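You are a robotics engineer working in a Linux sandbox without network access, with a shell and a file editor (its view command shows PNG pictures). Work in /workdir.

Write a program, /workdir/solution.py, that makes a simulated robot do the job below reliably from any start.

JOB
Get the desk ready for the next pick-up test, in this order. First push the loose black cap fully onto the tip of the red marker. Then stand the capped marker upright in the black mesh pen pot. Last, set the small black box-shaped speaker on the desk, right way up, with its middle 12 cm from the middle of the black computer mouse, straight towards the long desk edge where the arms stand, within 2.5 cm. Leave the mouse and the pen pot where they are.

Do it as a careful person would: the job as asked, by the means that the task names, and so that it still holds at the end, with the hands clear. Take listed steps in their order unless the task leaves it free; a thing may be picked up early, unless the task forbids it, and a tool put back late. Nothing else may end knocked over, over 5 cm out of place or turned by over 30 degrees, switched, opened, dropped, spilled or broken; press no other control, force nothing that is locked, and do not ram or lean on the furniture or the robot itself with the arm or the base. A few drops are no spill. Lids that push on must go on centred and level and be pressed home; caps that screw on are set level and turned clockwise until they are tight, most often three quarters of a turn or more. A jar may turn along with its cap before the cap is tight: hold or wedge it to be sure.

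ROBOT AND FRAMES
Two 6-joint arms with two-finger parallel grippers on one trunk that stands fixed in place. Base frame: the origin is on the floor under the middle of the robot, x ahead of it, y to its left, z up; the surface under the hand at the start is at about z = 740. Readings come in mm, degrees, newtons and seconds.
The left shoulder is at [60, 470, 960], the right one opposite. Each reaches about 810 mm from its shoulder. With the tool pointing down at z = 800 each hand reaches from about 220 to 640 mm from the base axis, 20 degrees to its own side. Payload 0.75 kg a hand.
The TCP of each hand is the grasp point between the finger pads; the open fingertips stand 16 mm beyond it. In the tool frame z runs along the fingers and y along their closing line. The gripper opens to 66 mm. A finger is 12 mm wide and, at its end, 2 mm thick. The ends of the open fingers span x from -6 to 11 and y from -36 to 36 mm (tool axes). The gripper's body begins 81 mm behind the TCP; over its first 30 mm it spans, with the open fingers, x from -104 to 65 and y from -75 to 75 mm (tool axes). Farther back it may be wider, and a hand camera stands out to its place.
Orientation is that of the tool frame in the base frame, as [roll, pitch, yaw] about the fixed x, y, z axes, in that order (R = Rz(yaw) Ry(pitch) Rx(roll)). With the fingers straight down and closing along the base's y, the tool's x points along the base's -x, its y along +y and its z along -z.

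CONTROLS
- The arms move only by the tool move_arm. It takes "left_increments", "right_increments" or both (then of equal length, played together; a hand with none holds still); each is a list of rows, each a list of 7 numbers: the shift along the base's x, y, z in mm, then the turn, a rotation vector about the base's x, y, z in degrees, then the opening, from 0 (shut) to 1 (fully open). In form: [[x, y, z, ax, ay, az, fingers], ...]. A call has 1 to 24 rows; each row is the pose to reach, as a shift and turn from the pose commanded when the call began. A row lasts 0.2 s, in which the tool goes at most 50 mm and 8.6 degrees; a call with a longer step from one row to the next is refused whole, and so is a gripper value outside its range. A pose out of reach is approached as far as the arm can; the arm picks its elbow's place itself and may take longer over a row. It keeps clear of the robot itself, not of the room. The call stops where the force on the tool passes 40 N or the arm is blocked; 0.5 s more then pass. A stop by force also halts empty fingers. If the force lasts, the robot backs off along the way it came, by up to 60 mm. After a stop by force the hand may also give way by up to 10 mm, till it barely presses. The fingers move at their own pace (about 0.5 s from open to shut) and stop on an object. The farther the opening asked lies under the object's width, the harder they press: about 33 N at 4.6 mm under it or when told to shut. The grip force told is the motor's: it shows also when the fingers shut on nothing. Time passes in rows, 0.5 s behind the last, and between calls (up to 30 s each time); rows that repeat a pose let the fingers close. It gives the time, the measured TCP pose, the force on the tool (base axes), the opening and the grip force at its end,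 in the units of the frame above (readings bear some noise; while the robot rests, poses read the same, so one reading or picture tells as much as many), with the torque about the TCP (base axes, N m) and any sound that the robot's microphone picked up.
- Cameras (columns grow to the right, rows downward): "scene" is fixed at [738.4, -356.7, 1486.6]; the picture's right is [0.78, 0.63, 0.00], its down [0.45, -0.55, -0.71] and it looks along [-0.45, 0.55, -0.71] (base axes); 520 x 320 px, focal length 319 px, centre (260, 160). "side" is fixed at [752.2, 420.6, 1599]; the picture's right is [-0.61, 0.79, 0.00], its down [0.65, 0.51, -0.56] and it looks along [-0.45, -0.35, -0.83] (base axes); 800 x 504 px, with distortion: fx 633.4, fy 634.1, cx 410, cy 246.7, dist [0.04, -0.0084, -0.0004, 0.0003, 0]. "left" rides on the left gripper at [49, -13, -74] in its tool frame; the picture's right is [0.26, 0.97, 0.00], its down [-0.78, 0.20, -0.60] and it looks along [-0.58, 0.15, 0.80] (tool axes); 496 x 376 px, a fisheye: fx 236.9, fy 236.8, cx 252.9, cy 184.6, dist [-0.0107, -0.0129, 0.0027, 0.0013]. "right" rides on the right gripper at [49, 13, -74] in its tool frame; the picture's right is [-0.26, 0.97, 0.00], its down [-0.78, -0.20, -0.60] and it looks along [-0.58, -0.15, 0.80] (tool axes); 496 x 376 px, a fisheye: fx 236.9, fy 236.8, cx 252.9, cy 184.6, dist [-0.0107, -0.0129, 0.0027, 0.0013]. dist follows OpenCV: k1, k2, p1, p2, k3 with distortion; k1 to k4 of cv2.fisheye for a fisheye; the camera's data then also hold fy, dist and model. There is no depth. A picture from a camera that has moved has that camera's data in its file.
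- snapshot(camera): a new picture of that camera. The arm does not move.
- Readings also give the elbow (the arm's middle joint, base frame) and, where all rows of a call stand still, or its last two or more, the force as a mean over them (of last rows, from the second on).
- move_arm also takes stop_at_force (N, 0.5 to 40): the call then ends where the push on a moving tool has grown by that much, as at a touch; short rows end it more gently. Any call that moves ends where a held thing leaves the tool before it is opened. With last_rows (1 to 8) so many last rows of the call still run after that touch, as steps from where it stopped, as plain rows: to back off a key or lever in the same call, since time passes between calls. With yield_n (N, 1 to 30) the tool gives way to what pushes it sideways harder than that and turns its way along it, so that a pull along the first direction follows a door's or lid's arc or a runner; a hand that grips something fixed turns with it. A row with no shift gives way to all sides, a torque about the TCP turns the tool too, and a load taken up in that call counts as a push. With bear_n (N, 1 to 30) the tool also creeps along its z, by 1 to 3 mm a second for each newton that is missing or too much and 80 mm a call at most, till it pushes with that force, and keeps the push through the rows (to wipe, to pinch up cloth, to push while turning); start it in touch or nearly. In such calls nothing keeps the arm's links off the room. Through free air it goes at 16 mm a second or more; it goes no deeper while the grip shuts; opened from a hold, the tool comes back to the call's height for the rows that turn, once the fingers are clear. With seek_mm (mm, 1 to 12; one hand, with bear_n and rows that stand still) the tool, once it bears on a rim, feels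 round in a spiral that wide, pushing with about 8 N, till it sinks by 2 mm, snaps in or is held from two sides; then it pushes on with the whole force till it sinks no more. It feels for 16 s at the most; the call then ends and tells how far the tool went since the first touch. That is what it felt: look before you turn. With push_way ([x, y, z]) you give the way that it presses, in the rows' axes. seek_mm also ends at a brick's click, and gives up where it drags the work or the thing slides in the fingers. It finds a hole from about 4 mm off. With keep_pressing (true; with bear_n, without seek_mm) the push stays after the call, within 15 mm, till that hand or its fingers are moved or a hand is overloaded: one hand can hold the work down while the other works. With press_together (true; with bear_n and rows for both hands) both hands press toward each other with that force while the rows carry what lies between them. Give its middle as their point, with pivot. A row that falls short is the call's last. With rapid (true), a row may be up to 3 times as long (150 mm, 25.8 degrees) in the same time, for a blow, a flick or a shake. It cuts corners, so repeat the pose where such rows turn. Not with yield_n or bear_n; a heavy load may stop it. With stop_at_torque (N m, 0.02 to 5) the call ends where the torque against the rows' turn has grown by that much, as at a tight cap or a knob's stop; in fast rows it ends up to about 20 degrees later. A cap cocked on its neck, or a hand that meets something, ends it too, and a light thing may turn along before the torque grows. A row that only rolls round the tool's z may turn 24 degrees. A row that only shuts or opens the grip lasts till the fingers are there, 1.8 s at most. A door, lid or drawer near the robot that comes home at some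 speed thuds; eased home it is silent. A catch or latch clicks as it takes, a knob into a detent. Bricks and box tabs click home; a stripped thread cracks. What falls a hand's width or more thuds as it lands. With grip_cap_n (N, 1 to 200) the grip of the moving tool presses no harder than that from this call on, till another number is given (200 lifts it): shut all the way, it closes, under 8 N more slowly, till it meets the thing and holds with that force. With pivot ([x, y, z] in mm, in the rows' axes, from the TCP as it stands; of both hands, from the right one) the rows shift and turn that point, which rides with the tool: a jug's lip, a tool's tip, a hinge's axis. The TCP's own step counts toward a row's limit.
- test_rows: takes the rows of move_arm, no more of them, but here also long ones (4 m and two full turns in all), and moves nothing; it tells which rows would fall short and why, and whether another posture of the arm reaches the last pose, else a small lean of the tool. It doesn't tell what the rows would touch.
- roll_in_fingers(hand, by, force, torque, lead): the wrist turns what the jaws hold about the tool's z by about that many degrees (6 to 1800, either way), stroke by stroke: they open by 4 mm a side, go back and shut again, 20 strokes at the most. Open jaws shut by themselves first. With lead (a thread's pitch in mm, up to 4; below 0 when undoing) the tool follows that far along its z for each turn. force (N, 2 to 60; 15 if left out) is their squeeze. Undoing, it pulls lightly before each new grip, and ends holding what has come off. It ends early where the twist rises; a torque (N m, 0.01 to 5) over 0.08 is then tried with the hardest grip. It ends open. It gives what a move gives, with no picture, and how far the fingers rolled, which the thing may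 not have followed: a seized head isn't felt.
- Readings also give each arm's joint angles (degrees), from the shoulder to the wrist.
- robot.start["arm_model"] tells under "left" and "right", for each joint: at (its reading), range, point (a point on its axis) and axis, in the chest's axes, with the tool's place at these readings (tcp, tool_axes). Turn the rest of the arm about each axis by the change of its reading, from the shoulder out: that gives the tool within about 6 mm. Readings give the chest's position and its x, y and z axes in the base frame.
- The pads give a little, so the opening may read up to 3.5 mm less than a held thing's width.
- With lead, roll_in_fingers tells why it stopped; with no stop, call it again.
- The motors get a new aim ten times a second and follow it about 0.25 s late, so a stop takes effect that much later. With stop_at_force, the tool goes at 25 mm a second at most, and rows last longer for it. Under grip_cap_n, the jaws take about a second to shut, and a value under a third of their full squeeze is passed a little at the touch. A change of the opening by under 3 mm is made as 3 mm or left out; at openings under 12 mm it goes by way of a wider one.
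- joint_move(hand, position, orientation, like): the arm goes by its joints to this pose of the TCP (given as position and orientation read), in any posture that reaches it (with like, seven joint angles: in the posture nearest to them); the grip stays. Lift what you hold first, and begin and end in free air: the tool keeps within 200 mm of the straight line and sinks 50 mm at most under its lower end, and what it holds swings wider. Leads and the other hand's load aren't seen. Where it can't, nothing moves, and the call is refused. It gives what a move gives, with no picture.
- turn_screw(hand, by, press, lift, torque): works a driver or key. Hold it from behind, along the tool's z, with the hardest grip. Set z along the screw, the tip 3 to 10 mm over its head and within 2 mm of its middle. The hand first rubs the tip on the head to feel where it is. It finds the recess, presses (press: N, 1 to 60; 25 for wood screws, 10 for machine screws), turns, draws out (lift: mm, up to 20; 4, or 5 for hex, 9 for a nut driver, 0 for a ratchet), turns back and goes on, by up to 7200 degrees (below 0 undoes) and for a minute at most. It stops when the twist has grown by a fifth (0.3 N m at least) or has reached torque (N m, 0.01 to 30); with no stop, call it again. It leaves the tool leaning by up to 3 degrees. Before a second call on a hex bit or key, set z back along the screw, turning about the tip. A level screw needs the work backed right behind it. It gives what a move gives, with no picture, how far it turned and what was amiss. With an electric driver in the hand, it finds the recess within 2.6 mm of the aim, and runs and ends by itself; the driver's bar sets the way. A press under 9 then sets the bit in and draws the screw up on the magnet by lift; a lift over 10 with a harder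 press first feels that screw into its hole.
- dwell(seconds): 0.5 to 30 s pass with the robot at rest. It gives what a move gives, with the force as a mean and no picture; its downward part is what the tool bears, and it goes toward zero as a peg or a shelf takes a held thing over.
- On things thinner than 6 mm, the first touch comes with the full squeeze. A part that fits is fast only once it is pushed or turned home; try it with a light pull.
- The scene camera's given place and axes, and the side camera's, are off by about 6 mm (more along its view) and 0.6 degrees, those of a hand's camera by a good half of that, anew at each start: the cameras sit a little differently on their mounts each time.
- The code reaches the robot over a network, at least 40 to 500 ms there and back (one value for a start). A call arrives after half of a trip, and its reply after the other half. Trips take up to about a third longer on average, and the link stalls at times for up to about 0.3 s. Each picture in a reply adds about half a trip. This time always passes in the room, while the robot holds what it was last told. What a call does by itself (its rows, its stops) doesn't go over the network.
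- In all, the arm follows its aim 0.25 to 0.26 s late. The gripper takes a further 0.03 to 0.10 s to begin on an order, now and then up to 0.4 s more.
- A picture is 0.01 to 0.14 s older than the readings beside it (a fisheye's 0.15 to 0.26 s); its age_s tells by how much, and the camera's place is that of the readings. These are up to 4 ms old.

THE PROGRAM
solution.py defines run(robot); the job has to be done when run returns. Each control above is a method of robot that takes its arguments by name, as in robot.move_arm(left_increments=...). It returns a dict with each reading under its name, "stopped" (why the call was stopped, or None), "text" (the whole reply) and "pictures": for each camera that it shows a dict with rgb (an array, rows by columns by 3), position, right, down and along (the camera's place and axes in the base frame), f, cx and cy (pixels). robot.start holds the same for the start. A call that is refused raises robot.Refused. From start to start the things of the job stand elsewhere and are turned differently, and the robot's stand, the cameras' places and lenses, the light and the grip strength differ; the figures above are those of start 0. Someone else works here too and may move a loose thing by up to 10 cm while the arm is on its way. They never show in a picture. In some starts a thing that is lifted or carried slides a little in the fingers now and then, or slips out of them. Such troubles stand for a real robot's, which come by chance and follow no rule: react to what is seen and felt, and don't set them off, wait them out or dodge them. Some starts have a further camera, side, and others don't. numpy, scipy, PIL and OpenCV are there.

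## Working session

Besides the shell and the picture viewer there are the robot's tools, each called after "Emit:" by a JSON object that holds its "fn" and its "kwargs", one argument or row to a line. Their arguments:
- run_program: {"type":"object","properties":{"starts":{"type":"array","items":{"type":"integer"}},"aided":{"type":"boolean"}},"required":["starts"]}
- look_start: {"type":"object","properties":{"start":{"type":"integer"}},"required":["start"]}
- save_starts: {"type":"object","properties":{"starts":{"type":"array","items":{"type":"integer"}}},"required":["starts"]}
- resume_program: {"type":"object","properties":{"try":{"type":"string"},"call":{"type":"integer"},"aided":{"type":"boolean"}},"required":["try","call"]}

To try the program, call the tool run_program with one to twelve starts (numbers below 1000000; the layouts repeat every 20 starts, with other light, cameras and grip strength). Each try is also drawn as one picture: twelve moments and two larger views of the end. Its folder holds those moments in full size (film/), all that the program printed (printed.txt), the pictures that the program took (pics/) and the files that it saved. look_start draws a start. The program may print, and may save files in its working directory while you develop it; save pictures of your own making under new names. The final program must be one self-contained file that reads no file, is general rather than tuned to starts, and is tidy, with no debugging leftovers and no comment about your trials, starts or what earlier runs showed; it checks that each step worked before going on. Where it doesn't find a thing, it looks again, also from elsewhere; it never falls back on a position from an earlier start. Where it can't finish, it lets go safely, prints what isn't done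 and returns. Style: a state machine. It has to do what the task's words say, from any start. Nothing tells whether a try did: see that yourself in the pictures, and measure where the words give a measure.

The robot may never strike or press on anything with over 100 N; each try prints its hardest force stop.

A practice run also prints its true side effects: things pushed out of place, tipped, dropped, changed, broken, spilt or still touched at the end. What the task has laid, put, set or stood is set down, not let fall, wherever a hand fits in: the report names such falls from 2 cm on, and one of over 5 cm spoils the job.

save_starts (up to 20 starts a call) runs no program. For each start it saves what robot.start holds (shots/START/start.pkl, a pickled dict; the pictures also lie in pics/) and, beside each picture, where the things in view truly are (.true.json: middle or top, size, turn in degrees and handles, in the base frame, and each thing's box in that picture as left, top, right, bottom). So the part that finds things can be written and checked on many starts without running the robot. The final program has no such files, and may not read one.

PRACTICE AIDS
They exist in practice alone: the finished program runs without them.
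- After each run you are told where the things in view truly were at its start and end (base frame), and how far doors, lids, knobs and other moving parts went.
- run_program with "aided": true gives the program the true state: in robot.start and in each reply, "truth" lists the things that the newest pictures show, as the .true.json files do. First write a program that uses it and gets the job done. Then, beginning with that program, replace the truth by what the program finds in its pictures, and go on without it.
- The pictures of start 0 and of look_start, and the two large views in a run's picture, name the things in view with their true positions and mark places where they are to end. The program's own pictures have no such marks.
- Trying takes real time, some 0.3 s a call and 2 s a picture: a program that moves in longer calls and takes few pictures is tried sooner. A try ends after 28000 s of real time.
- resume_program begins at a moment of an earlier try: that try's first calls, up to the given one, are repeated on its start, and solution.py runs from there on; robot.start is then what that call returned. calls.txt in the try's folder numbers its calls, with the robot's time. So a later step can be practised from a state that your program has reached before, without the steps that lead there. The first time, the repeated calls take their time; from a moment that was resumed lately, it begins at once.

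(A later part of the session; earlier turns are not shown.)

View /workdir/v/a.png

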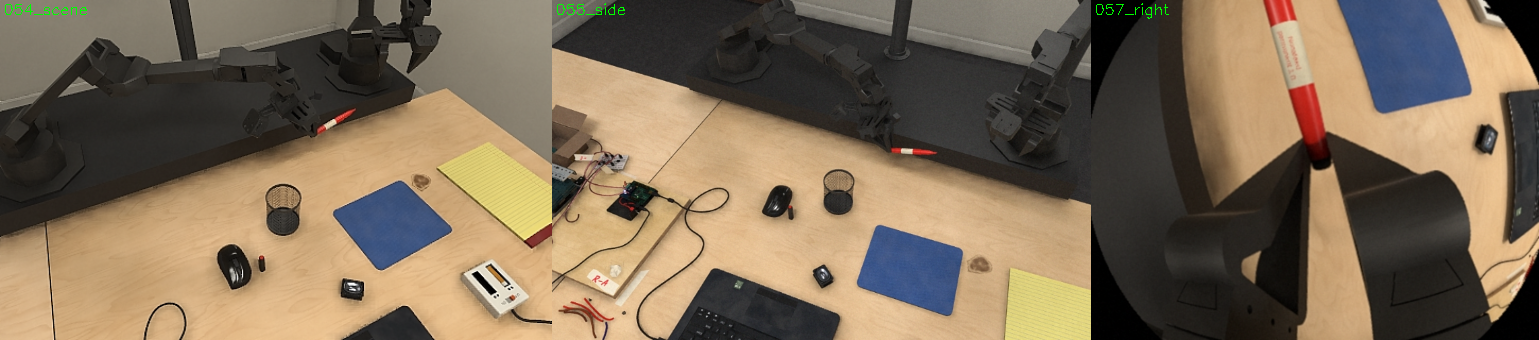

